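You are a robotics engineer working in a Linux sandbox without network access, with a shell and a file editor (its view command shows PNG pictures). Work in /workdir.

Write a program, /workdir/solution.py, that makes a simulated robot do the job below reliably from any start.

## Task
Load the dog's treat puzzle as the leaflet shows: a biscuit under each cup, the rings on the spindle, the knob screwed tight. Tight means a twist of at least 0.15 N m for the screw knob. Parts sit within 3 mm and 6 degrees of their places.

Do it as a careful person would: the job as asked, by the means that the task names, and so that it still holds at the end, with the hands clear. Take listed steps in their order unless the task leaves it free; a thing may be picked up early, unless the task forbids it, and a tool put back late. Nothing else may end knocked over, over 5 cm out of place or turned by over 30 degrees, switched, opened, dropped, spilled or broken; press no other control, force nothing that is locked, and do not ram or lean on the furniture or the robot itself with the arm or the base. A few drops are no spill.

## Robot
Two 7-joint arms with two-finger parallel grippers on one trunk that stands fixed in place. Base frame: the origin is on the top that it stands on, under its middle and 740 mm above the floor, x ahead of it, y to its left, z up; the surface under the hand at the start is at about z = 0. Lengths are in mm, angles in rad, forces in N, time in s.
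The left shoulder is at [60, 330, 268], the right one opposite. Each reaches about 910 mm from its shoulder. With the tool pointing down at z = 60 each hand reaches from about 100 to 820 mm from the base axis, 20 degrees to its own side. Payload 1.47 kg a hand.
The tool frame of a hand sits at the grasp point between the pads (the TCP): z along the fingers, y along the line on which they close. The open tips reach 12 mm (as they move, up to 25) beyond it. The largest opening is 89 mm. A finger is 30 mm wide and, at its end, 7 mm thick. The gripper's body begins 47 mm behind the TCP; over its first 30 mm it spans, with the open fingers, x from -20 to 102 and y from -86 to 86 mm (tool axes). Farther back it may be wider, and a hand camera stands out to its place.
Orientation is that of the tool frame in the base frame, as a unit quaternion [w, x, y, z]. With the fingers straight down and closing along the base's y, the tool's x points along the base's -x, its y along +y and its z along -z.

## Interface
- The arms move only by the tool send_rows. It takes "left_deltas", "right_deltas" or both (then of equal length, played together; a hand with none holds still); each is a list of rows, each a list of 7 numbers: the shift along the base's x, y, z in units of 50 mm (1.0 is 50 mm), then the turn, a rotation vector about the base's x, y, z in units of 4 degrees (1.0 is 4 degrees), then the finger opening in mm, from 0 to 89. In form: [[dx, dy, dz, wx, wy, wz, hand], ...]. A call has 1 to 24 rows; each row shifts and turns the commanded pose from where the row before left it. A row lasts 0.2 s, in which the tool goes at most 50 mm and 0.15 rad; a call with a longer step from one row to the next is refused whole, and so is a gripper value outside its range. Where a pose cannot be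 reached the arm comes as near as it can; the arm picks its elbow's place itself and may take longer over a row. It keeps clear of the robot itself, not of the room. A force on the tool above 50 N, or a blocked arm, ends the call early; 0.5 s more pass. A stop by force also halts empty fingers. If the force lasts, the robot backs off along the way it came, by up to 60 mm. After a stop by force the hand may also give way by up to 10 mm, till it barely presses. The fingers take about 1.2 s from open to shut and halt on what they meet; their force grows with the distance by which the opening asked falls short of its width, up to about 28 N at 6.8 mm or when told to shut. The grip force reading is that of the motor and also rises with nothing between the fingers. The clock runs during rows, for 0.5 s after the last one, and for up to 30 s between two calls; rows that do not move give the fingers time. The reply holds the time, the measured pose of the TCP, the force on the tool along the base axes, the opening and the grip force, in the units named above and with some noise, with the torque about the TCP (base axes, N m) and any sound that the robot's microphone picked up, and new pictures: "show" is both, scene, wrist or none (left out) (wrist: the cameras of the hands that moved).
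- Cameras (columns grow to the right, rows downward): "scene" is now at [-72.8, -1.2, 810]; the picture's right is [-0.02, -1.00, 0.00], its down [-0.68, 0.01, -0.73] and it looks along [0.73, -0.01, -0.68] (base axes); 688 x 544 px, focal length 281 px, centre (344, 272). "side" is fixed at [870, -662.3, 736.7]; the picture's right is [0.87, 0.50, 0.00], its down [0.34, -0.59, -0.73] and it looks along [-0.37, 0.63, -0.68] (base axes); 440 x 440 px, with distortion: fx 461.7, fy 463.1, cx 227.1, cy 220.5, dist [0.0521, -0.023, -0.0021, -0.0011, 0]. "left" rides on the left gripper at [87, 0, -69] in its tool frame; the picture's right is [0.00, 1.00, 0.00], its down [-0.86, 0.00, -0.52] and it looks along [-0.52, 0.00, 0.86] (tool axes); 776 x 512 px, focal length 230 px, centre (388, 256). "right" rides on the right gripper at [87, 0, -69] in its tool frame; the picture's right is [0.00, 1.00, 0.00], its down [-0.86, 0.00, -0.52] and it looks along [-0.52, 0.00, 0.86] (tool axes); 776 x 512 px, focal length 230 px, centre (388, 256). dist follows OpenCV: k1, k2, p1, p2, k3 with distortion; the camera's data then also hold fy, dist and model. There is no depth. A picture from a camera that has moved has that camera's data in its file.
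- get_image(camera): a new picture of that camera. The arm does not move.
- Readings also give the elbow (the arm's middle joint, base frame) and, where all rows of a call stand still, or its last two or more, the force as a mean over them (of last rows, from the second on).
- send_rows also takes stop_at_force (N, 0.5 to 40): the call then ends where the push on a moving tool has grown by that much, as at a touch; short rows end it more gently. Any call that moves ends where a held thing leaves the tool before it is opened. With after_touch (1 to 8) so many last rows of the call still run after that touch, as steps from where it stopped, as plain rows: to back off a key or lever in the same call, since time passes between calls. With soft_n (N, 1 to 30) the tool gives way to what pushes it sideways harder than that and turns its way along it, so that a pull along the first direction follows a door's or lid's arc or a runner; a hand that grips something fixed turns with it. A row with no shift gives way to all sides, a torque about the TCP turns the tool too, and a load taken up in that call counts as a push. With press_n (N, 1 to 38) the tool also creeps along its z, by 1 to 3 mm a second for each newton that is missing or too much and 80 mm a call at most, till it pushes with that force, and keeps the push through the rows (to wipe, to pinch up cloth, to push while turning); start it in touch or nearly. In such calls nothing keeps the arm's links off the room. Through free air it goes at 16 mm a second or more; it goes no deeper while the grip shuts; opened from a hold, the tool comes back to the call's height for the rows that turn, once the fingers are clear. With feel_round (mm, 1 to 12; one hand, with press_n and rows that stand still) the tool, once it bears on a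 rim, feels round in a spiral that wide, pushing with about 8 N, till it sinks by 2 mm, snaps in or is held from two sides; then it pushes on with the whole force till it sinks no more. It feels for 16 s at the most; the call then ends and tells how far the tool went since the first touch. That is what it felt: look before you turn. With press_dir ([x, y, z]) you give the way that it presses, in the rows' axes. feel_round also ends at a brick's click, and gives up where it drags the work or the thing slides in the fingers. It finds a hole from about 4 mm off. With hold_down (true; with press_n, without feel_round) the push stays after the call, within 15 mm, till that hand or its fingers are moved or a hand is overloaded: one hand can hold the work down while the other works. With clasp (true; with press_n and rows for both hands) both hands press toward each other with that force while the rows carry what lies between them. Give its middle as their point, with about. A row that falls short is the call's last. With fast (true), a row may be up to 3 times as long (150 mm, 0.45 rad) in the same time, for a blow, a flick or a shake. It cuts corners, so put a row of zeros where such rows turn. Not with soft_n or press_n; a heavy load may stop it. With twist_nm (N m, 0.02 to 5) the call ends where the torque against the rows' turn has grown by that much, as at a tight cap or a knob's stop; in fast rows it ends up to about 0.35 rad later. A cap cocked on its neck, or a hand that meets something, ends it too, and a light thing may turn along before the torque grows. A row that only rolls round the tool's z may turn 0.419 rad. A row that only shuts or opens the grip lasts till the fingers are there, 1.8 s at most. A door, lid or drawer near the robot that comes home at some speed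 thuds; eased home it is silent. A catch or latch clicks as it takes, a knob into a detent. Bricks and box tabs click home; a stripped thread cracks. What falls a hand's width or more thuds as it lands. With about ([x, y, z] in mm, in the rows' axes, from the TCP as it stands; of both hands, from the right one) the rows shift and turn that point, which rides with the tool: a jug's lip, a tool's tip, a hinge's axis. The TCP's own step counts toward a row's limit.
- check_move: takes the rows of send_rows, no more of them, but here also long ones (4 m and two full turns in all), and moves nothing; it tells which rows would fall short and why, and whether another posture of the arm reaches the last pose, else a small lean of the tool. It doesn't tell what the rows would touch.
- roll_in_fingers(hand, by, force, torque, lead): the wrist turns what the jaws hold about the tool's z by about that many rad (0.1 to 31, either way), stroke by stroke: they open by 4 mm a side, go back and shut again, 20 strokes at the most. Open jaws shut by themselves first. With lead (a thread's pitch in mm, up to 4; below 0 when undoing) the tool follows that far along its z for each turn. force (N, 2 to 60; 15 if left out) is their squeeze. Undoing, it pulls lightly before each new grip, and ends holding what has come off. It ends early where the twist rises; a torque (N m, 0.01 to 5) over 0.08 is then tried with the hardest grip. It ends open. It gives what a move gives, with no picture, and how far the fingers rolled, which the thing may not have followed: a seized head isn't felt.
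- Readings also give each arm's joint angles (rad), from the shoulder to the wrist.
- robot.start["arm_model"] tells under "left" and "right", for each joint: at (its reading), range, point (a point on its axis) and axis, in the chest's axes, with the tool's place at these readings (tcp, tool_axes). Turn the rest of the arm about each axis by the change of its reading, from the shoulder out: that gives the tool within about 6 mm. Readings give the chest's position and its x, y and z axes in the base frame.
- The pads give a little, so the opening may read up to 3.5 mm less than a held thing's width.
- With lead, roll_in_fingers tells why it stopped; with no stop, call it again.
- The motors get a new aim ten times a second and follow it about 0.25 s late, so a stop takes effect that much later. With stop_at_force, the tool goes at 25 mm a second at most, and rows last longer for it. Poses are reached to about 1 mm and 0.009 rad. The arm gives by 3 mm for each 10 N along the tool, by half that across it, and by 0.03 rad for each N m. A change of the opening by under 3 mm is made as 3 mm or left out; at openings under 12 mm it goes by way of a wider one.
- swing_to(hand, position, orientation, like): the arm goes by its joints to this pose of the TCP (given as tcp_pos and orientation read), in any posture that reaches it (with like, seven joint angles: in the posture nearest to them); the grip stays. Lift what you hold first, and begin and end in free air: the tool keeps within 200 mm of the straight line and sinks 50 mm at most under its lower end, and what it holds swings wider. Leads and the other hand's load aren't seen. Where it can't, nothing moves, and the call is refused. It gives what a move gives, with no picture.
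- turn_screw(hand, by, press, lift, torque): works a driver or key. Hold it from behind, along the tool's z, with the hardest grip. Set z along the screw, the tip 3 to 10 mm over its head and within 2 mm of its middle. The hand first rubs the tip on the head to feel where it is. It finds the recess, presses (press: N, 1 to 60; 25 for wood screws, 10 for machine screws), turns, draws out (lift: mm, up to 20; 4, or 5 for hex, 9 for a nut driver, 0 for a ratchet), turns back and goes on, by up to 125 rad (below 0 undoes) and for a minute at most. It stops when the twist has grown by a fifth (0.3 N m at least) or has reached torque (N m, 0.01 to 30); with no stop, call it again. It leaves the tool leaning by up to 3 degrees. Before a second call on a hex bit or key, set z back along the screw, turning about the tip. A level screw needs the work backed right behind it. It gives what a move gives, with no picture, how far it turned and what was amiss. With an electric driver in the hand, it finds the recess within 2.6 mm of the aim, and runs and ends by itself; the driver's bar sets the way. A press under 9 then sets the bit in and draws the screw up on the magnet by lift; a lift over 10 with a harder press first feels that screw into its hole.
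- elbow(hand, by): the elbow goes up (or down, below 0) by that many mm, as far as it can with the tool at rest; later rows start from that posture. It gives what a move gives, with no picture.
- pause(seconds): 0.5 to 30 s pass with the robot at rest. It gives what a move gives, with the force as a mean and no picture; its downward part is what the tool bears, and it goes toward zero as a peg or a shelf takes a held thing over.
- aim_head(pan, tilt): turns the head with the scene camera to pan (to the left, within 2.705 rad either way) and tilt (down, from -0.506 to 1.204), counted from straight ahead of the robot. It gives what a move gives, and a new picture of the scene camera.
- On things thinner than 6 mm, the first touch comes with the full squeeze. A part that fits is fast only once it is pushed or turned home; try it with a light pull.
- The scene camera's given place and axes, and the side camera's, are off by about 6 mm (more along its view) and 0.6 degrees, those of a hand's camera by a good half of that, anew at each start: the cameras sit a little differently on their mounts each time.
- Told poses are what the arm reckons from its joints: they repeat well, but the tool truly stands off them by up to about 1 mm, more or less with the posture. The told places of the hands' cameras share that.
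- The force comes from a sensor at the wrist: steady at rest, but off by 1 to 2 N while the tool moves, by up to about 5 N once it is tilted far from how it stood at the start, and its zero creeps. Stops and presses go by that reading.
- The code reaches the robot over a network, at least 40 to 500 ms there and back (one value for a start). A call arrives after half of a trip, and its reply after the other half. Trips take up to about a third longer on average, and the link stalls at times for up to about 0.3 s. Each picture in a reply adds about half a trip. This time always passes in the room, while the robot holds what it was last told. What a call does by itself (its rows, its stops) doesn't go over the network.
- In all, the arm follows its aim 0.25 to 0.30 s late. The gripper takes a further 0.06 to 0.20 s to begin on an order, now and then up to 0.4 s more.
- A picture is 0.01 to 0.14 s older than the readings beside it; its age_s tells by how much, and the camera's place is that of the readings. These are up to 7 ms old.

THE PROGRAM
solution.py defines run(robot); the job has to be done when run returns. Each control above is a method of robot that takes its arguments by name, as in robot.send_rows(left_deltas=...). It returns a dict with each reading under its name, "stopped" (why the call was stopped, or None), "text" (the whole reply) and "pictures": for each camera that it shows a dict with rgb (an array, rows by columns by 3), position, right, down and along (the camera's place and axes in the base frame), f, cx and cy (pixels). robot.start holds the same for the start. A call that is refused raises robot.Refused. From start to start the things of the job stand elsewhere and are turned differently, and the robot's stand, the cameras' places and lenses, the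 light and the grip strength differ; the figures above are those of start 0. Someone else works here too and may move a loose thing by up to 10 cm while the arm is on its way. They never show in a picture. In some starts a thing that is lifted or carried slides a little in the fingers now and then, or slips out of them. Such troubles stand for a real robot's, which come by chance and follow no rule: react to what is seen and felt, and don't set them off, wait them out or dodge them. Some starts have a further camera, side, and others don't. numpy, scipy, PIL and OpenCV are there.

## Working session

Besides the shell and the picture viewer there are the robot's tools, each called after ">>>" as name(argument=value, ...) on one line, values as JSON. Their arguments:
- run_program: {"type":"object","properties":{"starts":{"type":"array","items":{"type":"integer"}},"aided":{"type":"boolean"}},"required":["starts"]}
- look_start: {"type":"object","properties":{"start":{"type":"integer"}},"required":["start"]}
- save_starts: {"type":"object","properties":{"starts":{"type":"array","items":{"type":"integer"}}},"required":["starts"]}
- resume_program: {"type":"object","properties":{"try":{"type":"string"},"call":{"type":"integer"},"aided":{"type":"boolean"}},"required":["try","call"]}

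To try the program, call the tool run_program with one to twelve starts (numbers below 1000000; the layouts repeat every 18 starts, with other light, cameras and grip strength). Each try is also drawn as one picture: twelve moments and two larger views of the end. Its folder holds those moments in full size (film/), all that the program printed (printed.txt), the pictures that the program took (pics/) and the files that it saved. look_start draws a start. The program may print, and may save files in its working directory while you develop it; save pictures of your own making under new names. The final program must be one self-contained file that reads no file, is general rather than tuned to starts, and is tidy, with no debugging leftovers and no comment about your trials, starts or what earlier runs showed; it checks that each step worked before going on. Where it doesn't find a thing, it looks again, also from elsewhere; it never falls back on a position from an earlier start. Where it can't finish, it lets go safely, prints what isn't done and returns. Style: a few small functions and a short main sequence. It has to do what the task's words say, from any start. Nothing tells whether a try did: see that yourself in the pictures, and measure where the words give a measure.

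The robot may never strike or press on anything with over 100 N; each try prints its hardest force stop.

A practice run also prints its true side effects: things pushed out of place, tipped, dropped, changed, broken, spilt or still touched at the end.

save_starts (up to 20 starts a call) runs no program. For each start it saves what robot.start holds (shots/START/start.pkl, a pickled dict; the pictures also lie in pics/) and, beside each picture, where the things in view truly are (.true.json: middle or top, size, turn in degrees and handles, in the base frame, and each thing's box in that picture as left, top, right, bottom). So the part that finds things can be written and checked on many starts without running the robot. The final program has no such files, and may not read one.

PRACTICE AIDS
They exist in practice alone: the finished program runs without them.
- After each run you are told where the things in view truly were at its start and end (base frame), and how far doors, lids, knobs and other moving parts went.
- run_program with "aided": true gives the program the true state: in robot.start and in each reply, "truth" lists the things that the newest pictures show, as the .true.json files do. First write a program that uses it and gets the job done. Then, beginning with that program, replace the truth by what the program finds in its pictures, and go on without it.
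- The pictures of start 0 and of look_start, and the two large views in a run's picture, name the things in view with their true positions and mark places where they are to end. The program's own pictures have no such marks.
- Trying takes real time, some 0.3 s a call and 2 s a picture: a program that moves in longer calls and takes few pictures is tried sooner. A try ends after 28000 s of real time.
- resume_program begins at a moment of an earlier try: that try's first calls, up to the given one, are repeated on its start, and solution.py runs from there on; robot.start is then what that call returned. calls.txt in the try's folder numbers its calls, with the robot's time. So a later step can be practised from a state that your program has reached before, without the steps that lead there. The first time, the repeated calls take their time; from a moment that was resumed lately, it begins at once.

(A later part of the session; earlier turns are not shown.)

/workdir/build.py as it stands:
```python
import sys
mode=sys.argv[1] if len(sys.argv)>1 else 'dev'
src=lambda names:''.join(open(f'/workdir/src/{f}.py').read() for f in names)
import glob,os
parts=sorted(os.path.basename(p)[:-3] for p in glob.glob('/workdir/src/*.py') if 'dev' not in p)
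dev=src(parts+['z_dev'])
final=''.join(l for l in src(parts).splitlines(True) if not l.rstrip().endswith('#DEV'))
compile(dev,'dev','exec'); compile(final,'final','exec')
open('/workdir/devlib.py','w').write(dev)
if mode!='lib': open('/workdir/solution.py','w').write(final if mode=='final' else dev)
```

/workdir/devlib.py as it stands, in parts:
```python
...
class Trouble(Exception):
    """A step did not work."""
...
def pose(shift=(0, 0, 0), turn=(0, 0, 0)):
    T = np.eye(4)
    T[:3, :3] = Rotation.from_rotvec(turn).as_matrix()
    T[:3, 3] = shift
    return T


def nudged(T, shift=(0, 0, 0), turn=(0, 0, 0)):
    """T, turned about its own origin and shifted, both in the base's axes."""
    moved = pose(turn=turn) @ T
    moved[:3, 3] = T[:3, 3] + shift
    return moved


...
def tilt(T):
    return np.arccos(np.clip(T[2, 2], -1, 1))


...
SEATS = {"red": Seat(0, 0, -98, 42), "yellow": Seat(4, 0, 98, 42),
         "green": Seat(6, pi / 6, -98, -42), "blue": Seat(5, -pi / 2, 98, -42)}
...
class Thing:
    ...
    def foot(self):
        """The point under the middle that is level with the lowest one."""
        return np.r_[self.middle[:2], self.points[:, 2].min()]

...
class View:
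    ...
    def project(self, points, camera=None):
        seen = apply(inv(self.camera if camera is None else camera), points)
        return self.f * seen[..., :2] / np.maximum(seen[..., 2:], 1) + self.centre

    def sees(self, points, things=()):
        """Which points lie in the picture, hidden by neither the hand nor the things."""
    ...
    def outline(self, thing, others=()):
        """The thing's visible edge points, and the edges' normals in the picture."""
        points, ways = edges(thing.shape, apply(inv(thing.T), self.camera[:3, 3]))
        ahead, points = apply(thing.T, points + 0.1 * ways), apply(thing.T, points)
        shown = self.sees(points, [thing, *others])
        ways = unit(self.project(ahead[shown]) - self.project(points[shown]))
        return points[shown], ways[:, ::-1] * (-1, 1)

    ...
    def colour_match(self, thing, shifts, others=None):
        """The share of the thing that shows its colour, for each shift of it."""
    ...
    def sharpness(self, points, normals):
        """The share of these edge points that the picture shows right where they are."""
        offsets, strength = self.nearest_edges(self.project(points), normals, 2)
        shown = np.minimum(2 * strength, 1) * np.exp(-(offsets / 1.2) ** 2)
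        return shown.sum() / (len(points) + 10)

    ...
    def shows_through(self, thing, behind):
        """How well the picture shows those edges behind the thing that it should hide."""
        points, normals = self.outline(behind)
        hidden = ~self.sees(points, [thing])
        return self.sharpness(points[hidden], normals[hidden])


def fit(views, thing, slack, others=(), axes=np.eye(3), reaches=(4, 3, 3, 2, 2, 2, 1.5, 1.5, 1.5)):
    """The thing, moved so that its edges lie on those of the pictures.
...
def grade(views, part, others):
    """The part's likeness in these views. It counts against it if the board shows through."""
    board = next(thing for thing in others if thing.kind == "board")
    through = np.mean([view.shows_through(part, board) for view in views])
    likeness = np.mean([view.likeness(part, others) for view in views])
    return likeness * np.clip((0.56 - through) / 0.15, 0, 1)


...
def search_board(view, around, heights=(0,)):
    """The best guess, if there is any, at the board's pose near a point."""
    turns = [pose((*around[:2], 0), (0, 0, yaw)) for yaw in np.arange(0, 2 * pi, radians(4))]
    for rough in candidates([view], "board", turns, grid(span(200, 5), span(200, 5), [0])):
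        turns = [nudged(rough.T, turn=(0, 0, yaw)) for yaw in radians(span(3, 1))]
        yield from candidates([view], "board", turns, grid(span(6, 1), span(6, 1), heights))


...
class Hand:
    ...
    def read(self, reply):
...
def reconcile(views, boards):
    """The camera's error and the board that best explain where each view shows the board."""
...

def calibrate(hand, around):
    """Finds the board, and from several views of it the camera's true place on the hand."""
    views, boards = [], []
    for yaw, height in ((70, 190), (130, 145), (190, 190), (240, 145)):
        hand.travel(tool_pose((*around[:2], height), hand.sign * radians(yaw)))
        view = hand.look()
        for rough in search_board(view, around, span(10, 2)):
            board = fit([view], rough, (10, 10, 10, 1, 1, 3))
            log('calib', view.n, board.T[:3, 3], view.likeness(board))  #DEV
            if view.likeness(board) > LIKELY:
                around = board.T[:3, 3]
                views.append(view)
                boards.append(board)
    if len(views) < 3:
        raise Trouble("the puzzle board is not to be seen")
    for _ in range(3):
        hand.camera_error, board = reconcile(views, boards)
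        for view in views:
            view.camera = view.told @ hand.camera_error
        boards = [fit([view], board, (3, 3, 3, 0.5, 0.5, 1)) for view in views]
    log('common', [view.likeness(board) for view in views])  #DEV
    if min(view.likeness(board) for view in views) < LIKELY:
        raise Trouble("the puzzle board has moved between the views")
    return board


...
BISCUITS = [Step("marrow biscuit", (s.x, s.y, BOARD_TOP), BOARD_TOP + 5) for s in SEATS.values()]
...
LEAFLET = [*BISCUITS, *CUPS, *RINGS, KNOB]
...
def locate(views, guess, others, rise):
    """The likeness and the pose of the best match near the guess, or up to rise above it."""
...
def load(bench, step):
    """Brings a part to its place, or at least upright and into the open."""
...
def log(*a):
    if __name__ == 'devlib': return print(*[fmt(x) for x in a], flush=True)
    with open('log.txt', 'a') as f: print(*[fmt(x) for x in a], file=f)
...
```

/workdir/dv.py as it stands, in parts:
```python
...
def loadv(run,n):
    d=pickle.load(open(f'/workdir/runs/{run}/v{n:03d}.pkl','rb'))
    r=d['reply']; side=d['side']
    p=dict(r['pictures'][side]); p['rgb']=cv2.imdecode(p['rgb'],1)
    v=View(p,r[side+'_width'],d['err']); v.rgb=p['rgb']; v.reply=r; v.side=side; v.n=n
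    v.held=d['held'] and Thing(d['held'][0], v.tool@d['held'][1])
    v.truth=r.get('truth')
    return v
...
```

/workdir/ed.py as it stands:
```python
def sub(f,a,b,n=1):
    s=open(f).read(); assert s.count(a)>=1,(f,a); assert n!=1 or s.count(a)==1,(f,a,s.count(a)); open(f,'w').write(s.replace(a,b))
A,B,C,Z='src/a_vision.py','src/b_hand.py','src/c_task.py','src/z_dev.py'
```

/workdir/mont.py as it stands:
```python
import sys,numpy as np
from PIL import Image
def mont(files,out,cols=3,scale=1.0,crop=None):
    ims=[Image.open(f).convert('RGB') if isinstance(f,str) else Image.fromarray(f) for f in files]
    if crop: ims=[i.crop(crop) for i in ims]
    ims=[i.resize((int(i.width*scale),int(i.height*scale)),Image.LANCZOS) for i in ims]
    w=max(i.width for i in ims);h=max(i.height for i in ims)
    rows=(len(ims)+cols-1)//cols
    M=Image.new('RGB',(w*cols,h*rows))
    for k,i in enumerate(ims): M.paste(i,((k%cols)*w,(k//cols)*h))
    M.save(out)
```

View /workdir/m.png

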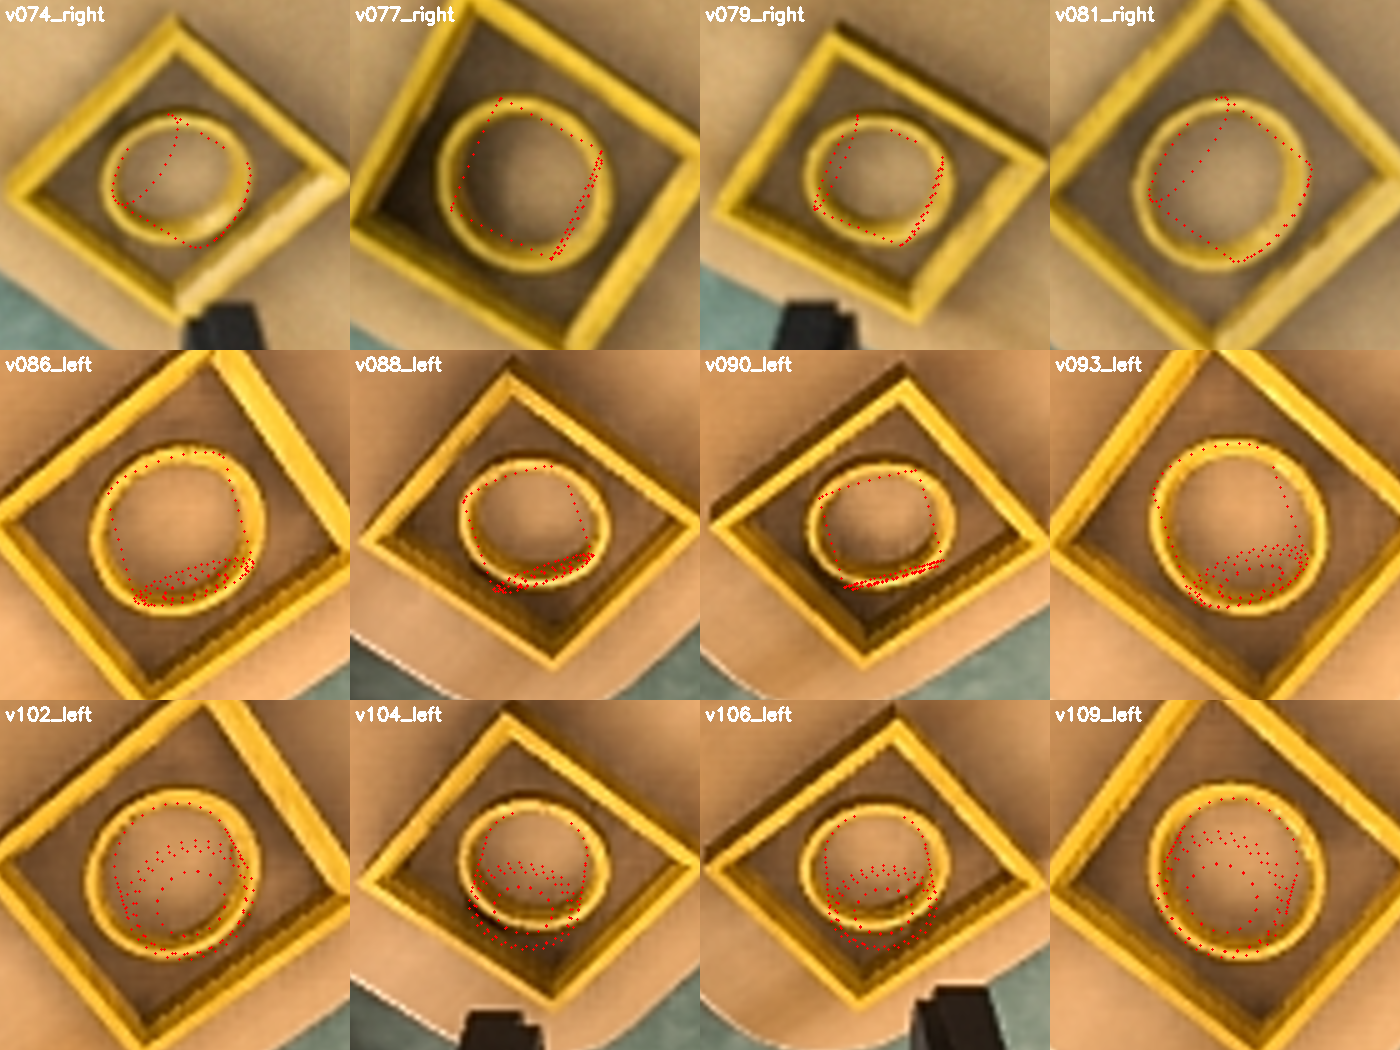

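```bash
cd /workdir && nproc; free -g | head -2; ls -d runs/03[4-9]* | tr '\n' ' '; ls runs/035_start401 | head -5; grep -n "locate\|board" runs/035_start401/log.txt | cut -c1-190 | head -30; grep -n "def shows_through" -B22 -A8 src/a_vision.py
```

```text
2
               total        used        free      shared  buff/cache   available
Mem:               3           0           3           0           0           3
runs/034_start12 runs/034_start207 runs/034_start29 runs/034_start5 runs/035_start400 runs/035_start401 runs/035_start402 runs/035_start403 runs/035_start404 runs/035_start405 runs/035_start406 runs/035_start407 runs/035_start408 runs/035_start409 runs/035_start410 runs/035_start411 runs/036_start411 runs/037_start411 runs/038_start403 runs/038_start411 runs/039_start500 runs/039_start501 runs/039_start502 runs/039_start503 runs/039_start504 runs/039_start505 runs/039_start506 runs/039_start507 runs/039_start508 runs/039_start509 runs/039_start510 runs/039_start511 calls.txt
film.png
printed.txt
solution.py
378-            return np.zeros(len(shifts))
379-        return np.mean(shares, 0) if thing.kind == "board" else np.min(shares, 0)
380-
381-    def edge_match(self, thing, shifts, others=()):
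382-        """The share of the thing's edges that the picture shows, for each shift of it."""
383-        points, normals = self.outline(thing, others)
384-        bins = np.round(np.arctan2(normals[:, 1], normals[:, 0]) * 8 / pi).astype(int) % 8
385-        pixels = self.project(points + shifts[:, None])
386-        total = sum(lookup(self.ridges[k], pixels[:, bins == k]).sum(1) for k in range(8))
387-        return total / (len(points) + 10)
388-
389-    def sharpness(self, points, normals):
390-        """The share of these edge points that the picture shows right where they are."""
391-        offsets, strength = self.nearest_edges(self.project(points), normals, 2)
392-        shown = np.minimum(2 * strength, 1) * np.exp(-(offsets / 1.2) ** 2)
393-        return shown.sum() / (len(points) + 10)
394-
395-    def likeness(self, thing, others=()):
396-        """From 0 to 1: how well the picture bears out the thing at its exact pose."""
397-        colour = self.colour_match(thing, np.zeros((1, 3)), others)[0]
398-        return self.sharpness(*self.outline(thing, others)) * min(1, colour / 0.7)
399-
400:    def shows_through(self, thing, behind):
401-        """How well the picture shows those edges behind the thing that it should hide."""
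402-        points, normals = self.outline(behind)
403-        hidden = ~self.sees(points, [thing])
404-        return self.sharpness(points[hidden], normals[hidden])
405-
406-
407-def fit(views, thing, slack, others=(), axes=np.eye(3), reaches=(4, 3, 3, 2, 2, 2, 1.5, 1.5, 1.5)):
408-    """The thing, moved so that its edges lie on those of the pictures.grep: runs/035_start401/log.txt: No such file or directory
```

```bash
cd /workdir && for d in runs/*; do n=$(ls $d | grep -c 'v.*pkl'); p=$(ls $d/pics 2>/dev/null | wc -l); [ $n -gt 0 -o $p -gt 0 ] && echo -n "$(basename $d):$n/$p  "; done; echo; du -sh runs; df -h . | tail -1; grep -n "locate" runs/034_start5/log.txt | cut -c1-200 | head -12; grep -v "locate" runs/034_start5/log.txt | head -30 | cut -c1-180
```

```text
006_start2:143/0  007_start0:93/0  007_start1:55/0  007_start10:99/0  007_start11:89/0  007_start12:67/0  007_start3:87/0  007_start4:86/0  007_start5:107/0  007_start6:112/0  007_start7:22/0  007_start8:51/0  007_start9:89/0  013_start1:35/0  013_start4:35/0  013_start7:35/0  013_start9:35/0  014_start4:142/0  014_start9:133/0  016_start1:133/0  016_start12:102/0  016_start13:121/0  016_start14:130/0  016_start15:121/0  016_start16:143/0  016_start17:130/0  016_start3:129/0  016_start7:128/0  016_start8:81/0  016_start9:119/0  017_start0:132/0  017_start10:120/0  017_start11:128/0  017_start12:110/0  017_start16:128/0  017_start2:119/0  017_start22:119/0  017_start25:122/0  017_start35:127/0  017_start5:129/0  017_start6:128/0  017_start8:116/0  019_start12:67/0  019_start5:194/0  019_start9:192/0  020_start12:165/0  020_start5:195/0  020_start9:303/0  021_start5:89/0  022_start1:446/0  022_start14:336/0  022_start7:305/0  023_start12:144/0  023_start19:123/0  023_start21:386/0  023_start27:122/0  023_start31:4/0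  023_start33:124/0  025_start13:126/0  025_start21:127/0  025_start29:149/0  025_start3:124/0  025_start31:137/0  025_start35:130/0  026_start11:53/0  026_start4:55/0  027_start100:128/0  027_start101:134/0  027_start102:137/0  027_start103:139/0  027_start104:130/0  027_start105:126/0  027_start106:124/0  027_start107:123/0  027_start108:135/0  027_start109:140/0  027_start110:121/0  027_start111:163/0  028_start101:123/0  028_start108:135/0  028_start111:125/0  028_start29:144/0  028_start35:142/0  032_start205:124/0  032_start207:128/0  033_start12:81/0  033_start207:86/0  033_start29:57/0  034_start12:77/0  034_start207:89/0  034_start29:86/0  034_start5:76/0  038_start403:140/0  038_start411:138/0  039_start500:0/262  039_start501:0/292  039_start502:0/284  039_start503:0/250  039_start504:0/290  039_start505:0/256  039_start506:0/288  039_start507:0/270  039_start508:0/194  039_start509:0/40  039_start510:0/258  039_start511:0/286  
7.5G	runs
/dev/vda        252G  9.3G   72G  12% /
38:   locate (v11 v12) ring biscuit [515.54 -285.15 10.13] moved [0.02 -0.29 1.09] tilt 0.48 like 0.83 TRUE [-0.54 1.15 -0.13] tilt 0
42:   locate (v13 v14) ring biscuit [483.27 -223.81 11.34] moved [-3.60 5.43 1.21] tilt 5.36 like 0.72 TRUE [-0.27 0.81 -1.34] tilt 0
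50:   locate (v16 v17) ring biscuit [492.85 -48.08 30.26] moved [-1.80 -0.74 -2.08] tilt 3.76 like 0.00 TRUE [5.15 -188.92 -20.26] tilt 0
51:   locate (v16 v17 v18 v19) ring biscuit [493.79 -49.18 30.38] moved [-0.86 -1.84 -1.96] tilt 6.12 like 0.00 TRUE [4.21 -187.82 -20.38] tilt 0
53:   locate (v20 v21) ring biscuit [498.40 -237.39 10.07] moved [-2.50 2.47 0.96] tilt 0.29 like 0.85 TRUE [-0.40 0.39 -0.07] tilt 0
68:   locate (v25 v26) ring biscuit [494.76 -46.92 33.00] moved [0.13 0.40 0.56] tilt 0.76 like 0.78 TRUE [-0.76 0.92 -0.00] tilt 0
70:   locate (v27 v28) chew ring [555.19 179.04 9.59] moved [-0.22 0.06 0.03] tilt 0.47 like 0.82 TRUE [-1.19 0.96 0.41] tilt 0
75:   locate (v29 v30) chew ring [565.04 164.67 9.49] moved [-9.26 11.32 -0.14] tilt 0.37 like 0.82 TRUE [-2.04 1.33 0.51] tilt 0
93:   locate (v35 v36) chew ring [496.11 -48.22 44.78] moved [0.27 -0.49 0.05] tilt 0.45 like 0.84 TRUE [-2.11 1.22 0.22] tilt 0
95:   locate (v37 v38) ring biscuit [514.17 -361.47 10.09] moved [-2.13 3.68 0.82] tilt 1.01 like 0.82 TRUE [-0.17 1.47 -0.09] tilt 0
99:   locate (v39 v40) ring biscuit [481.98 -422.52 9.45] moved [-3.06 -6.19 -0.62] tilt 1.97 like 0.75 TRUE [0.02 0.52 0.55] tilt 0
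107:   locate (v42 v43) ring biscuit [494.84 -47.67 53.25] moved [0.00 -0.29 -3.07] tilt 1.18 like 0.00 TRUE [0.16 1.67 -20.25] tilt 0
  unwind right [1.41 -0.56 -0.84 2.15 -0.41 1.41 -2.41] [417.50 -200.10 302.20]
  unwound [-0.21 -0.30 -0.02 2.34 -0.01 1.10 -0.58] [429.70 -420.50 229.40] (24.90 -323.90 564.00) 3.00 None
  unwind left [0.84 -0.27 -0.18 1.98 -0.05 1.43 -2.46] [380.70 92.90 346.00]
  unwound [-0.20 -0.30 -0.04 2.34 -0.01 1.10 -0.58] [429.80 420.60 230.50] (25.00 325.00 563.90) 6.00 None
calib v1 [488.99 -50.16 3.46] 0.78
calib v2 [494.38 -54.65 3.41] 0.83
calib v3 [501.19 -52.33 3.62] 0.78
calib v4 [502.44 -46.40 3.48] 0.79
calibrated [-4.38 2.30 5.38] [0.04 -0.20 -0.14] board [495.56 -47.65] -157.76 rms [0.09 0.09 0.13 0.11]
calibrated [-4.38 2.31 5.38] [0.04 -0.21 -0.14] board [495.56 -47.66] -157.76 rms [0.08 0.09 0.13 0.11]
calibrated [-4.38 2.31 5.38] [0.04 -0.21 -0.14] board [495.56 -47.66] -157.76 rms [0.08 0.09 0.13 0.11]
   tray v5 parts tray [525.90 269.90 0.00] -0.50 0.92
   cand v5 red cup [478.58 174.93 27.45] 0.02 0.76 TRUE [-1.58 1.07 0.55] tilt 0
   cand v5 yellow cup [483.89 240.02 27.92] 0.01 0.80 TRUE [-1.89 0.98 0.08] tilt 0
   cand v5 green cup [488.91 304.58 27.88] 0.01 0.78 TRUE [-0.91 1.42 0.12] tilt 0
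   cand v5 green cup [473.25 308.30 28.16] 0.00 0.41 TRUE [14.75 -2.30 -0.16] tilt 0
   cand v5 blue cup [493.54 369.72 27.34] 0.01 0.83 TRUE [-2.54 0.28 0.66] tilt 0
   cand v5 chew ring [561.73 260.86 9.31] 0.00 0.83 TRUE [-1.73 1.14 0.69] tilt 0
   cand v5 chew ring [555.41 178.99 9.56] 0.00 0.86 TRUE [-1.41 1.01 0.44] tilt 0
   cand v5 screw knob [568.11 346.65 17.40] 0.00 0.76 TRUE [-1.11 1.35 0.60] tilt 0
calib v6 [496.17 -47.89 -2.32] 0.76
calib v7 [494.84 -48.86 -2.50] 0.80
calib v8 [493.25 -48.39 -2.40] 0.79
calib v9 [493.04 -46.96 -2.45] 0.80
calibrated [-0.96 1.03 -2.49] [0.16 -0.06 -0.01] board [494.57 -47.20] -158.26 rms [0.09 0.05 0.08 0.04]
calibrated [-0.97 1.04 -2.49] [0.16 -0.06 -0.01] board [494.57 -47.20] -158.26 rms [0.08 0.05 0.07 0.04]
calibrated [-0.97 1.04 -2.49] [0.16 -0.06 -0.01] board [494.57 -47.20] -158.26 rms [0.08 0.05 0.07 0.04]
   tray v10 treat tray [548.70 -324.70 0.00] 0.50 0.97
   cand v10 marrow biscuit [588.94 -399.51 14.13] 0.00 0.75 TRUE [0.06 1.51 -0.13] tilt 0
   cand v10 marrow biscuit [588.12 -299.49 14.00] 0.00 0.81 TRUE [-1.12 1.49 0.00] tilt 0
```

```bash
cd /workdir && cp -r src src_bak3 && python3 - <<'EOF'
from ed import *
sub(A,'''    def likeness(self, thing, others=()):
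        """From 0 to 1: how well the picture bears out the thing at its exact pose."""
        colour = self.colour_match(thing, np.zeros((1, 3)), others)[0]
        return self.sharpness(*self.outline(thing, others)) * min(1, colour / 0.7)
''','''    def runs_along(self, points, normals, behind):
        """Which of these edge points lie on an edge of the thing behind them in the picture."""
        marks, across = self.outline(behind)
        gaps = self.project(points)[:, None] - self.project(marks)
        close = (np.abs((gaps * across).sum(2)) < 1.5) & (norm(gaps, axis=2) < 3.5)
        return (close & (np.abs(normals @ across.T) > 0.9)).any(1)

    def likeness(self, thing, others=(), behind=None):
        """From 0 to 1: how well the picture bears out the thing at its exact pose.

        Edges that a thing behind it would show there anyway prove nothing.
        """
        colour = self.colour_match(thing, np.zeros((1, 3)), others)[0]
        points, normals = self.outline(thing, others)
        own = ~self.runs_along(points, normals, behind) if behind else slice(None)
        return self.sharpness(points[own], normals[own]) * min(1, colour / 0.7)
''')
sub(A,"likeness = np.mean([view.likeness(part, others) for view in views])","likeness = np.mean([view.likeness(part, others, board) for view in views])")
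EOF
cp devlib.py devold.py && python3 build.py lib && cat > tneg.py <<'EOF'
import sys,re,glob,os
from dv import *
import devlib as N
N.log=lambda *a:None
newgrade=N.grade
def oldgrade(views, part, others):
    board = next(thing for thing in others if thing.kind == "board")
    through = np.mean([view.shows_through(part, board) for view in views])
    return np.mean([view.likeness(part, others) for view in views]) * np.clip((0.56 - through) / 0.15, 0, 1)
runs=sorted(os.path.basename(os.path.dirname(p)) for p in glob.glob('runs/*/log.txt') if re.match('runs/0(17|25|27|28|32|38)',p))[int(sys.argv[1])::2]
for run in runs:
    L=open(f'runs/{run}/log.txt').read().splitlines()
    cnt=0
    for l in L:
        m=re.match(r'\s+locate \(v(\d+) v(\d+)\) marrow biscuit \[(\S+) (\S+) (\S+)\].*tilt (\S+) like (\S+)',l)
        if not m or float(m[5])<25 or float(m[7])<0.5 or float(m[6])>6: continue
        cnt+=1
        if cnt not in (1,2,3): continue
        views=[loadv(run,int(m[k])) for k in (1,2)]
        p=np.array([float(m[k]) for k in (3,4,5)])
        b=fit(views,next(search_board(views[0],p)),(3,3,.7,.15,.15,2))
        if views[0].likeness(b)<0.5: continue
        for k,s in enumerate(BISCUITS):
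            g=Thing(s.kind,b.T@pose(s.place))
            real=norm(g.middle-p)<8
            if not real and (k<cnt or not all(v.sees(g.points).mean()>.95 for v in views)): continue
            N.grade=oldgrade; lo,po=locate(views,g,[b],5)
            N.grade=newgrade; ln,pn=locate(views,g,[b],5)
            print(run,m[1],'REAL' if real else 'EMPTY',list(SEATS)[k],f'old {lo:.2f} {np.degrees(tilt(po.T)):.0f} new {ln:.2f} {np.degrees(tilt(pn.T)):.0f} foot {pn.foot[2]:.1f}',flush=True)
EOF
(OMP_NUM_THREADS=1 timeout 560 python3 tneg.py 0 > n0.txt 2>&1 & OMP_NUM_THREADS=1 timeout 560 python3 tneg.py 1 > n1.txt 2>&1; wait); cat n0.txt n1.txt | wc -l; cat n0.txt n1.txt | grep REAL | sort -k9,9n | head -8;  cat n0.txt n1.txt | grep EMPTY | sort -k9,9nr | head -8; echo; cat n0.txt n1.txt | grep EMPTY | sort -k6,6nr | head -8; python3 t508.py | grep -v "locate\|calib" | cut -c1-100
```

```text
156
027_start100 18 REAL red old 0.66 0 new 0.58 0 foot 21.6
027_start100 25 REAL yellow old 0.65 1 new 0.58 1 foot 21.4
027_start108 24 REAL yellow old 0.63 2 new 0.58 2 foot 21.9
025_start21 23 REAL yellow old 0.65 1 new 0.59 1 foot 22.8
027_start100 32 REAL green old 0.67 1 new 0.59 1 foot 22.4
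027_start106 16 REAL red old 0.64 1 new 0.59 1 foot 22.0
027_start108 16 REAL red old 0.63 1 new 0.59 1 foot 21.4
028_start108 33 REAL green old 0.63 1 new 0.59 1 foot 22.0
028_start35 24 EMPTY blue old 0.39 91 new 0.25 91 foot 18.5
025_start35 23 EMPTY blue old 0.29 5 new 0.16 5 foot 21.9
025_start35 16 EMPTY green old 0.17 62 new 0.12 62 foot 15.7
028_start35 16 EMPTY green old 0.15 63 new 0.10 63 foot 15.1
025_start13 16 EMPTY blue old 0.00 2 new 0.00 2 foot 21.0
025_start13 23 EMPTY blue old 0.00 1 new 0.00 1 foot 22.2
025_start21 16 EMPTY green old 0.00 2 new 0.00 2 foot 19.6
025_start21 23 EMPTY blue old 0.00 3 new 0.00 3 foot 18.8

028_start35 24 EMPTY blue old 0.39 91 new 0.25 91 foot 18.5
025_start35 23 EMPTY blue old 0.29 5 new 0.16 5 foot 21.9
025_start35 16 EMPTY green old 0.17 62 new 0.12 62 foot 15.7
027_start110 23 EMPTY blue old 0.17 3 new 0.00 3 foot 19.8
027_start100 25 EMPTY blue old 0.15 6 new 0.00 4 foot 21.1
028_start35 16 EMPTY green old 0.15 63 new 0.10 63 foot 15.1
025_start29 25 EMPTY blue old 0.09 5 new 0.00 4 foot 19.4
028_start108 17 EMPTY green old 0.09 3 new 0.00 3 foot 21.2
074_right 2 0.26 [100.    41.92  28.16] [100.    41.92  17.84] 92.0 [np.float64(0.51), np.float64(0.
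074_right 4 0.23 [98.67 39.77 28.3 ] [98.67 39.77 18.12] 91.0 [np.float64(0.54), np.float64(0.39), n
086_left 2 0.03 [95.22 37.76 26.64] [95.22 37.76 14.58] 20.0 [np.float64(0.16), np.float64(0.26), np
086_left 4 0.14 [97.46 40.96 28.89] [97.46 40.96 15.39] 54.0 [np.float64(0.49), np.float64(0.54), np
102_left 2 0.0 [95.31 33.56 28.11] [95.31 33.56 18.65] 1.0 [np.float64(0.16), np.float64(0.15), np.f
102_left 4 0.01 [96.9  41.41 32.  ] [96.9  41.41 22.22] 3.0 [np.float64(0.13), np.float64(0.02), np.
```

```bash
cd /workdir && cat n0.txt n1.txt | grep REAL | awk '{print $9}' | sort -n | awk '{a[NR]=$1} END {print NR, a[1], a[int(NR/4)], a[int(NR/2)], a[NR]}'; grep -H "locate" runs/0{16,17,19,20,21,22,23,25,27,28,33,34,38}*/log.txt | awk '{print}' | python3 -c "
import sys,re
for l in sys.stdin:
    m=re.match(r'runs/(\S+)/log.txt:\s+locate \((.*?)\) (.*?) \[(\S+) (\S+) (\S+)\].*tilt (\S+) like (\S+)(.*)',l)
    if m and float(m[6])>24 and float(m[7])>8 and float(m[8])>0.42 and 'marrow' in m[3]: print(m[1],m[2],m[3],m[4],m[5],m[6],m[7],m[8],m[9])
" | head -40
```

```text
76 0.58 0.62 0.63 0.70Traceback (most recent call last):
  File "<string>", line 5, in <module>
    if m and float(m[6])>24 and float(m[7])>8 and float(m[8])>0.42 and 'marrow' in m[3]: print(m[1],m[2],m[3],m[4],m[5],m[6],m[7],m[8],m[9])
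                                                  ~~~~~^^^^^^
ValueError: could not convert string to float: '(0.31'
```

```bash
cd /workdir && grep -H "locate" runs/0{16,17,19,20,21,22,23,25,27,28,33,34,38}*/log.txt | python3 -c "
import sys,re
for l in sys.stdin:
    m=re.match(r'runs/(\S+)/log.txt:\s+locate \((.*?)\) (.*?) \[(\S+) (\S+) (\S+)\].*?tilt (\S+) like \(?([\d.]+)(.*)',l)
    if m and float(m[6])>24 and float(m[7])>8 and float(m[8])>0.42 and 'marrow' in m[3]: print(m[1],m[2],m[3],m[4],m[5],m[6],m[7],m[8],m[9])
" | head -40
```

```text
019_start12 v16 v17 marrow biscuit 446.75 -82.16 28.72 90.80 0.43  0.25) TRUE [126.11 -173.42 -18.59] tilt 90
019_start5 v14 v15 marrow biscuit 600.89 -47.35 28.54 87.44 0.47  0.47) TRUE [-66.88 -145.68 -18.98] tilt 0
019_start5 v21 v22 marrow biscuit 601.62 -47.88 32.01 88.32 0.43  0.40) TRUE [-67.62 -145.33 -22.31] tilt 0
019_start5 v25 v26 marrow biscuit 601.09 -46.99 29.04 86.02 0.43  0.49) TRUE [-67.04 -145.36 -19.73] tilt 0
019_start5 v32 v33 marrow biscuit 600.72 -46.94 28.55 86.24 0.44  0.48) TRUE [-66.65 -145.15 -19.21] tilt 0
019_start5 v39 v40 marrow biscuit 602.00 -47.73 35.54 89.62 0.43  0.49) TRUE [-67.73 -147.57 -25.61] tilt 0
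019_start5 v42 v43 marrow biscuit 600.92 -47.20 28.98 87.37 0.45  0.46) TRUE [-66.90 -145.32 -19.44] tilt 0
019_start5 v56 v57 marrow biscuit 600.75 -45.29 28.07 86.93 0.44  0.43) TRUE [-66.73 -147.29 -18.60] tilt 0
019_start5 v81 v82 marrow biscuit 600.73 -46.89 28.24 87.22 0.44  0.43) TRUE [-66.60 -144.59 -18.72] tilt 0
019_start5 v88 v89 marrow biscuit 601.15 -46.68 28.67 85.01 0.45  0.48) TRUE [-66.88 -144.19 -19.54] tilt 0
019_start5 v95 v96 marrow biscuit 600.23 -45.39 28.18 88.14 0.47  0.49) TRUE [-66.22 -147.34 -18.50] tilt 0
019_start5 v116 v117 marrow biscuit 602.19 -45.05 31.22 83.66 0.43  0.50) TRUE [-67.97 -146.20 -22.33] tilt 0
019_start9 v16 v17 marrow biscuit 564.15 -148.57 28.62 90.99 0.44  0.36) 
022_start14 v14 v15 marrow biscuit 460.69 -39.57 26.23 90.73 0.48  TRUE [-17.69 -256.43 -16.23] tilt 90
022_start7 v23 v24 marrow biscuit 470.28 -150.60 33.47 60.78 0.43  
```

```bash
cd /workdir && cat > tpos.py <<'EOF'
import sys,re,glob,os
from dv import *
import devlib as N
N.log=lambda *a:None
newgrade=N.grade
def oldgrade(views, part, others):
    board = next(thing for thing in others if thing.kind == "board")
    through = np.mean([view.shows_through(part, board) for view in views])
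    return np.mean([view.likeness(part, others) for view in views]) * np.clip((0.56 - through) / 0.15, 0, 1)
if sys.argv[1]=='ph':
    for run,a,b_,p in (('019_start12',16,17,(446.7,-82,28.7)),('019_start5',14,15,(600.9,-47.3,28.5)),('019_start5',25,26,(601,-47,29)),('019_start5',95,96,(600.2,-45.4,28.2)),('019_start9',16,17,(564,-148.6,28.6)),('022_start14',14,15,(460.7,-39.6,26)),('022_start7',23,24,(470.3,-150.6,33.5))):
        views=[loadv(run,a),loadv(run,b_)]; p=np.array(p)
        b=fit(views,next(search_board(views[0],p)),(3,3,.7,.15,.15,2))
        g=min((Thing(s.kind,b.T@pose(s.place)) for s in BISCUITS),key=lambda t:norm(t.middle-p))
        N.grade=oldgrade; lo,po=locate(views,g,[b],5)
        N.grade=newgrade; ln,pn=locate(views,g,[b],5)
        print(run,a,f'old {lo:.2f} new {ln:.2f}',flush=True)
    sys.exit()
runs=sorted(os.path.basename(os.path.dirname(p)) for p in glob.glob('runs/*/log.txt') if re.match('runs/0(27|28|38)',p))[int(sys.argv[1])::2]
for run in runs:
    seen=[]
    for l in open(f'runs/{run}/log.txt').read().splitlines():
        m=re.match(r'\s+locate \(v(\d+) v(\d+)\) (.*?) \[(\S+) (\S+) (\S+)\].*?tilt (\S+) like (\S+)',l)
        if not m or 'marrow' in m[3] or float(m[6])<30.5 or float(m[8])<0.5 or float(m[7])>6: continue
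        views=[loadv(run,int(m[k])) for k in (1,2)]
        p=np.array([float(m[k]) for k in (4,5,6)])
        if not seen: b=fit(views,next(search_board(views[0],p)),(3,3,.7,.15,.15,2))
        seen.append(1)
        b=fit(views,b,(3,3,.7,.15,.15,2))
        s=min((s for s in LEAFLET if s.kind==m[3]),key=lambda s:norm(Thing(s.kind,b.T@pose(s.place)).middle-p))
        g=Thing(s.kind,b.T@pose(s.place)); g.T=nudged(g.T,p-g.middle)
        others=[b]+[Thing(t.kind,b.T@pose(t.place)) for t in LEAFLET[4:LEAFLET.index(s)]]
        part=fit(views,g,(3,3,3,3,3,6),others)
        print(run,m[1],m[3].replace(' ','_'),f'log {m[8]} old {oldgrade(views,part,others):.2f} new {newgrade(views,part,others):.2f}',flush=True)
EOF
(OMP_NUM_THREADS=1 timeout 500 python3 tpos.py 0 > n0.txt 2>&1 & OMP_NUM_THREADS=1 timeout 500 python3 tpos.py 1 > n1.txt 2>&1; wait); python3 tpos.py ph; cat n0.txt n1.txt | python3 -c "
import sys,collections,numpy as np
d=collections.defaultdict(list)
for l in sys.stdin:
    w=l.split()
    try: d[w[2]].append((float(w[6]),float(w[8])))
    except Exception: print(l)
for k,v in d.items():
    v=np.array(v); print(k,len(v),'min',v.min(0),'median',np.median(v,0))
"
```

```text
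019_start12 16 old 0.50 new 0.17
019_start5 14 old 0.00 new 0.00
019_start5 25 old 0.00 new 0.00
019_start5 95 old 0.00 new 0.00
019_start9 16 old 0.03 new 0.03
022_start14 14 old 0.48 new 0.27
022_start7 23 old 0.00 new 0.00
red_cup 38 min [0.65 0.6 ] median [0.73  0.675]
yellow_cup 40 min [0.61 0.59] median [0.715 0.67 ]
green_cup 38 min [0.6  0.55] median [0.695 0.67 ]
blue_cup 38 min [0.63 0.62] median [0.71  0.675]
ring_biscuit 38 min [0.66 0.64] median [0.775 0.765]
chew_ring 38 min [0.68 0.71] median [0.8 0.8]
screw_knob 57 min [0.52 0.52] median [0.67 0.66]
```

```bash
cd /workdir && python3 - <<'EOF'
from ed import *
import re
s=open(B).read()
i=s.index('def calibrate'); print(s[i:])
EOF
timeout 500 python3 - <<'EOF'
import glob,pickle,numpy as np,os
n=0
for d in sorted(glob.glob('/workdir/runs/*')):
    fs=sorted(glob.glob(d+'/v*.pkl'))
    if len(fs)<20: continue
    pos={}
    for f in fs[:10]+fs[10::12]+fs[-3:]:
        t=pickle.load(open(f,'rb'))['reply'].get('truth')
        if t is None: break
        for x in t:
            if x['name'] in ('puzzle board','parts tray','treat tray','leaflet'): pos.setdefault(x['name'],[]).append((os.path.basename(f),np.array(x['centre'])))
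    n+=bool(pos)
    for k,v in pos.items():
        for (fa,a),(fb,b) in zip(v,v[1:]):
            if np.linalg.norm(a-b)>15: print(os.path.basename(d),k,fa,fb,a,b)
print(n,'aided runs')
EOF
cat runs/*/printed.txt | sort | uniq -c | sort -nr | head -30 | cut -c1-160
```

```text
def calibrate(hand, around):
    """Finds the board, and from several views of it the camera's true place on the hand."""
    views, boards = [], []
    for yaw, height in ((70, 190), (130, 145), (190, 190), (240, 145)):
        hand.travel(tool_pose((*around[:2], height), hand.sign * radians(yaw)))
        view = hand.look()
        for rough in search_board(view, around, span(10, 2)):
            board = fit([view], rough, (10, 10, 10, 1, 1, 3))
            log('calib', view.n, board.T[:3, 3], view.likeness(board))  #DEV
            if view.likeness(board) > LIKELY:
                around = board.T[:3, 3]
                views.append(view)
                boards.append(board)
    if len(views) < 3:
        raise Trouble("the puzzle board is not to be seen")
    for _ in range(3):
        hand.camera_error, board = reconcile(views, boards)
        for view in views:
            view.camera = view.told @ hand.camera_error
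        boards = [fit([view], board, (3, 3, 3, 0.5, 0.5, 1)) for view in views]
    log('common', [view.likeness(board) for view in views])  #DEV
    if min(view.likeness(board) for view in views) < LIKELY:
        raise Trouble("the puzzle board has moved between the views")
    return board

007_start9 parts tray v047.pkl v083.pkl [504. 277.   7.] [423.  18.  65.]
023_start21 puzzle board v227.pkl v239.pkl [475.  -5.  46.] [460.   3.  46.]
034_start207 leaflet v009.pkl v023.pkl [197. -62. 133.] [214. -75. 133.]
034_start207 parts tray v059.pkl v083.pkl [506. 278.   7.] [524. 285.   7.]
81 aided runs
     83 The puzzle is loaded and its knob is tight.
     23 Trying again, as the fingers missed the marrow biscuit.
     17 Trying again, as the marrow biscuit is not where it was.
     13 Trying again, as the fingers met something beside the chew ring.
      8 TROUBLE the marrow biscuit is not where it was
      7 Trying again, as the puzzle board has moved between the views.
      7 TROUBLE no marrow biscuit is to be seen
      6 Trying again, as the fingers met something beside the marrow biscuit.
      6 Traceback (most recent call last):
      6 TROUBLE the fingers met something beside the chew ring
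      6 
      5 Trying again, as the marrow biscuit does not go in.
      5 TROUBLE the marrow biscuit does not go in
      5 STOPPED stopped in row 4 (right hand): the force on the tool changed by as much as was asked; the commanded pose now lies on the row's line, as far alon
      4 Trying again, as the screw knob does not go in.
      4 Trying again, as the ring biscuit has slipped out.
      4 Trying again, as the chew ring is not where it was.
      4 Stopped, as the marrow biscuit could not be put in its place. Not done: marrow biscuit, marrow biscuit, marrow biscuit, marrow biscuit, red cup, yellow 
      4 FAILED red cup the red cup could not be put in its place
      4 FAILED marrow biscuit the marrow biscuit could not be put in its place
      4    TRUTH ring biscuit (534.00 -26.00 27.00) 115.00 180
      3 {'name': 'screw knob', 'centre': [456.0, -94.0, 37.0], 'size': [36.0, 36.0, 28.0], 'yaw': 179.0, 'tilt': 150, 'foot_top_z': [15.0, 60.0]}
      3 Trying again, as the right arm fell short.
      3 Trying again, as the puzzle board is not to be seen.
      3 Trying again, as the chew ring does not go in.
      3 Trying again, as the blue cup is not where it was.
      3 Trying again, as no screw knob is to be seen.
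      3 TROUBLE the chew ring does not go in
      3 During handling of the above exception, another exception occurred:
      3 <run_path>.Trouble: the left arm fell short
```

```bash
cd /workdir && python3 - <<'EOF'
from ed import *
sub(B,'''        hand.camera_error, board = reconcile(views, boards)
        for view in views:
            view.camera = view.told @ hand.camera_error
''','''        error, board = reconcile(views, boards)
        for view in views:
            view.camera = view.told @ error
''')
sub(B,'''        raise Trouble("the puzzle board has moved between the views")
    return board''','''        raise Trouble("the puzzle board has moved between the views")
    hand.camera_error = error
    return board''')
EOF
python3 build.py && diff -r src src_bak3
```

```text
diff -r src/a_vision.py src_bak3/a_vision.py
395,406c395,396
<     def runs_along(self, points, normals, behind):
<         """Which of these edge points lie on an edge of the thing behind them in the picture."""
<         marks, across = self.outline(behind)
<         gaps = self.project(points)[:, None] - self.project(marks)
<         close = (np.abs((gaps * across).sum(2)) < 1.5) & (norm(gaps, axis=2) < 3.5)
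<         return (close & (np.abs(normals @ across.T) > 0.9)).any(1)
< 
<     def likeness(self, thing, others=(), behind=None):
<         """From 0 to 1: how well the picture bears out the thing at its exact pose.
< 
<         Edges that a thing behind it would show there anyway prove nothing.
<         """
---
>     def likeness(self, thing, others=()):
>         """From 0 to 1: how well the picture bears out the thing at its exact pose."""
408,410c398
<         points, normals = self.outline(thing, others)
<         own = ~self.runs_along(points, normals, behind) if behind else slice(None)
<         return self.sharpness(points[own], normals[own]) * min(1, colour / 0.7)
---
>         return self.sharpness(*self.outline(thing, others)) * min(1, colour / 0.7)
449c437
<     likeness = np.mean([view.likeness(part, others, board) for view in views])
---
>     likeness = np.mean([view.likeness(part, others) for view in views])
diff -r src/b_hand.py src_bak3/b_hand.py
232c232
<         error, board = reconcile(views, boards)
---
>         hand.camera_error, board = reconcile(views, boards)
234c234
<             view.camera = view.told @ error
---
>             view.camera = view.told @ hand.camera_error
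239d238
<     hand.camera_error = error
```

>>> run_program(starts=[508,509], aided=true)

```text
start 508: the program ran to its end; ended at 1042 s after 444 calls; force stops 0; side effects: none; picture: runs/040_start508/film.png
truly, at the start (base frame, mm): puzzle board middle [481.0, -56.0, 46.0], turned 96.0 degrees; marrow biscuit middle [550.0, -430.0, 14.0], turned 90.0 degrees; red puzzle cup middle [423.0, 179.0, 28.0], turned 68.0 degrees; marrow biscuit middle [550.0, -380.0, 14.0], turned 90.0 degrees; yellow puzzle cup middle [434.0, 242.0, 28.0], turned 107.0 degrees; marrow biscuit middle [550.0, -330.0, 14.0], turned 90.0 degrees; green puzzle cup middle [438.0, 307.0, 28.0], turned 72.0 degrees; marrow biscuit middle [550.0, -280.0, 14.0], turned 90.0 degrees; blue puzzle cup middle [439.0, 371.0, 28.0], turned 112.0 degrees; ring biscuit middle [478.0, -395.0, 10.0], turned 90.0 degrees; chew ring middle [516.0, 163.0, 10.0], turned 65.0 degrees; ring biscuit middle [478.0, -315.0, 10.0], turned 90.0 degrees; chew ring middle [512.0, 265.0, 10.0], turned 87.0 degrees; screw knob middle [516.0, 351.0, 18.0], turned 87.0 degrees; leaflet middle [208.0, -25.0, 133.0], turned 105.0 degrees; parts tray middle [476.0, 273.0, 7.0], turned 87.0 degrees
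truly, at the end (base frame, mm): puzzle board middle [480.0, -56.0, 46.0], turned 96.0 degrees; marrow biscuit middle [512.0, 46.0, 31.0], turned 132.0 degrees; red puzzle cup middle [448.0, -159.0, 45.0], turned 30.0 degrees; marrow biscuit middle [532.0, -149.0, 31.0], turned 111.0 degrees; yellow puzzle cup middle [428.0, 37.0, 45.0], turned 95.0 degrees; marrow biscuit middle [449.0, -158.0, 31.0], turned 111.0 degrees; green puzzle cup middle [532.0, -149.0, 45.0], turned 36.0 degrees; marrow biscuit middle [428.0, 37.0, 31.0], turned 141.0 degrees; blue puzzle cup middle [509.0, 46.0, 45.0], turned 96.0 degrees; ring biscuit middle [480.0, -56.0, 57.0], turned 125.0 degrees; chew ring middle [480.0, -57.0, 69.0], turned 89.0 degrees; ring biscuit middle [480.0, -56.0, 33.0], turned 126.0 degrees; chew ring middle [480.0, -56.0, 45.0], turned 48.0 degrees; screw knob middle [480.0, -56.0, 89.0], turned 23.0 degrees; treat tray middle [510.0, -355.0, 7.0], turned 90.0 degrees; parts tray middle [476.0, 273.0, 7.0], turned 87.0 degrees
The puzzle is loaded and its knob is tight.

start 509: the program ran to its end; ended at 1065 s after 470 calls; force stops 0; side effects: none; picture: runs/040_start509/film.png
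truly, at the start (base frame, mm): puzzle board middle [494.0, -46.0, 46.0], turned -158.0 degrees; marrow biscuit middle [589.0, -398.0, 14.0], turned 91.0 degrees; red puzzle cup middle [477.0, 176.0, 28.0], turned 85.0 degrees; marrow biscuit middle [588.0, -348.0, 14.0], turned 91.0 degrees; yellow puzzle cup middle [482.0, 241.0, 28.0], turned 105.0 degrees; marrow biscuit middle [587.0, -298.0, 14.0], turned 91.0 degrees; green puzzle cup middle [488.0, 306.0, 28.0], turned 70.0 degrees; marrow biscuit middle [587.0, -248.0, 14.0], turned 91.0 degrees; blue puzzle cup middle [491.0, 370.0, 28.0], turned 110.0 degrees; ring biscuit middle [516.0, -364.0, 10.0], turned 91.0 degrees; chew ring middle [554.0, 180.0, 10.0], turned 85.0 degrees; ring biscuit middle [515.0, -284.0, 10.0], turned 91.0 degrees; chew ring middle [560.0, 262.0, 10.0], turned 85.0 degrees; screw knob middle [567.0, 348.0, 18.0], turned 85.0 degrees; leaflet middle [205.0, -23.0, 133.0], turned 92.0 degrees; treat tray middle [548.0, -324.0, 7.0], turned 91.0 degrees
truly, at the end (base frame, mm): puzzle board middle [493.0, -47.0, 46.0], turned -161.0 degrees; marrow biscuit middle [573.0, 24.0, 31.0], turned 172.0 degrees; red puzzle cup middle [600.0, -55.0, 45.0], turned 60.0 degrees; marrow biscuit middle [387.0, -39.0, 31.0], turned 124.0 degrees; yellow puzzle cup middle [413.0, -119.0, 45.0], turned 19.0 degrees; marrow biscuit middle [599.0, -54.0, 31.0], turned 64.0 degrees; green puzzle cup middle [573.0, 24.0, 45.0], turned 19.0 degrees; marrow biscuit middle [415.0, -118.0, 31.0], turned 124.0 degrees; blue puzzle cup middle [385.0, -38.0, 45.0], turned 55.0 degrees; ring biscuit middle [494.0, -48.0, 33.0], turned 124.0 degrees; chew ring middle [494.0, -47.0, 45.0], turned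 88.0 degrees; ring biscuit middle [494.0, -47.0, 57.0], turned 108.0 degrees; chew ring middle [493.0, -47.0, 69.0], turned 43.0 degrees; screw knob middle [493.0, -47.0, 89.0], turned 39.0 degrees; treat tray middle [548.0, -324.0, 7.0], turned 91.0 degrees; parts tray middle [525.0, 271.0, 7.0], turned 85.0 degrees
The puzzle is loaded and its knob is tight.
```

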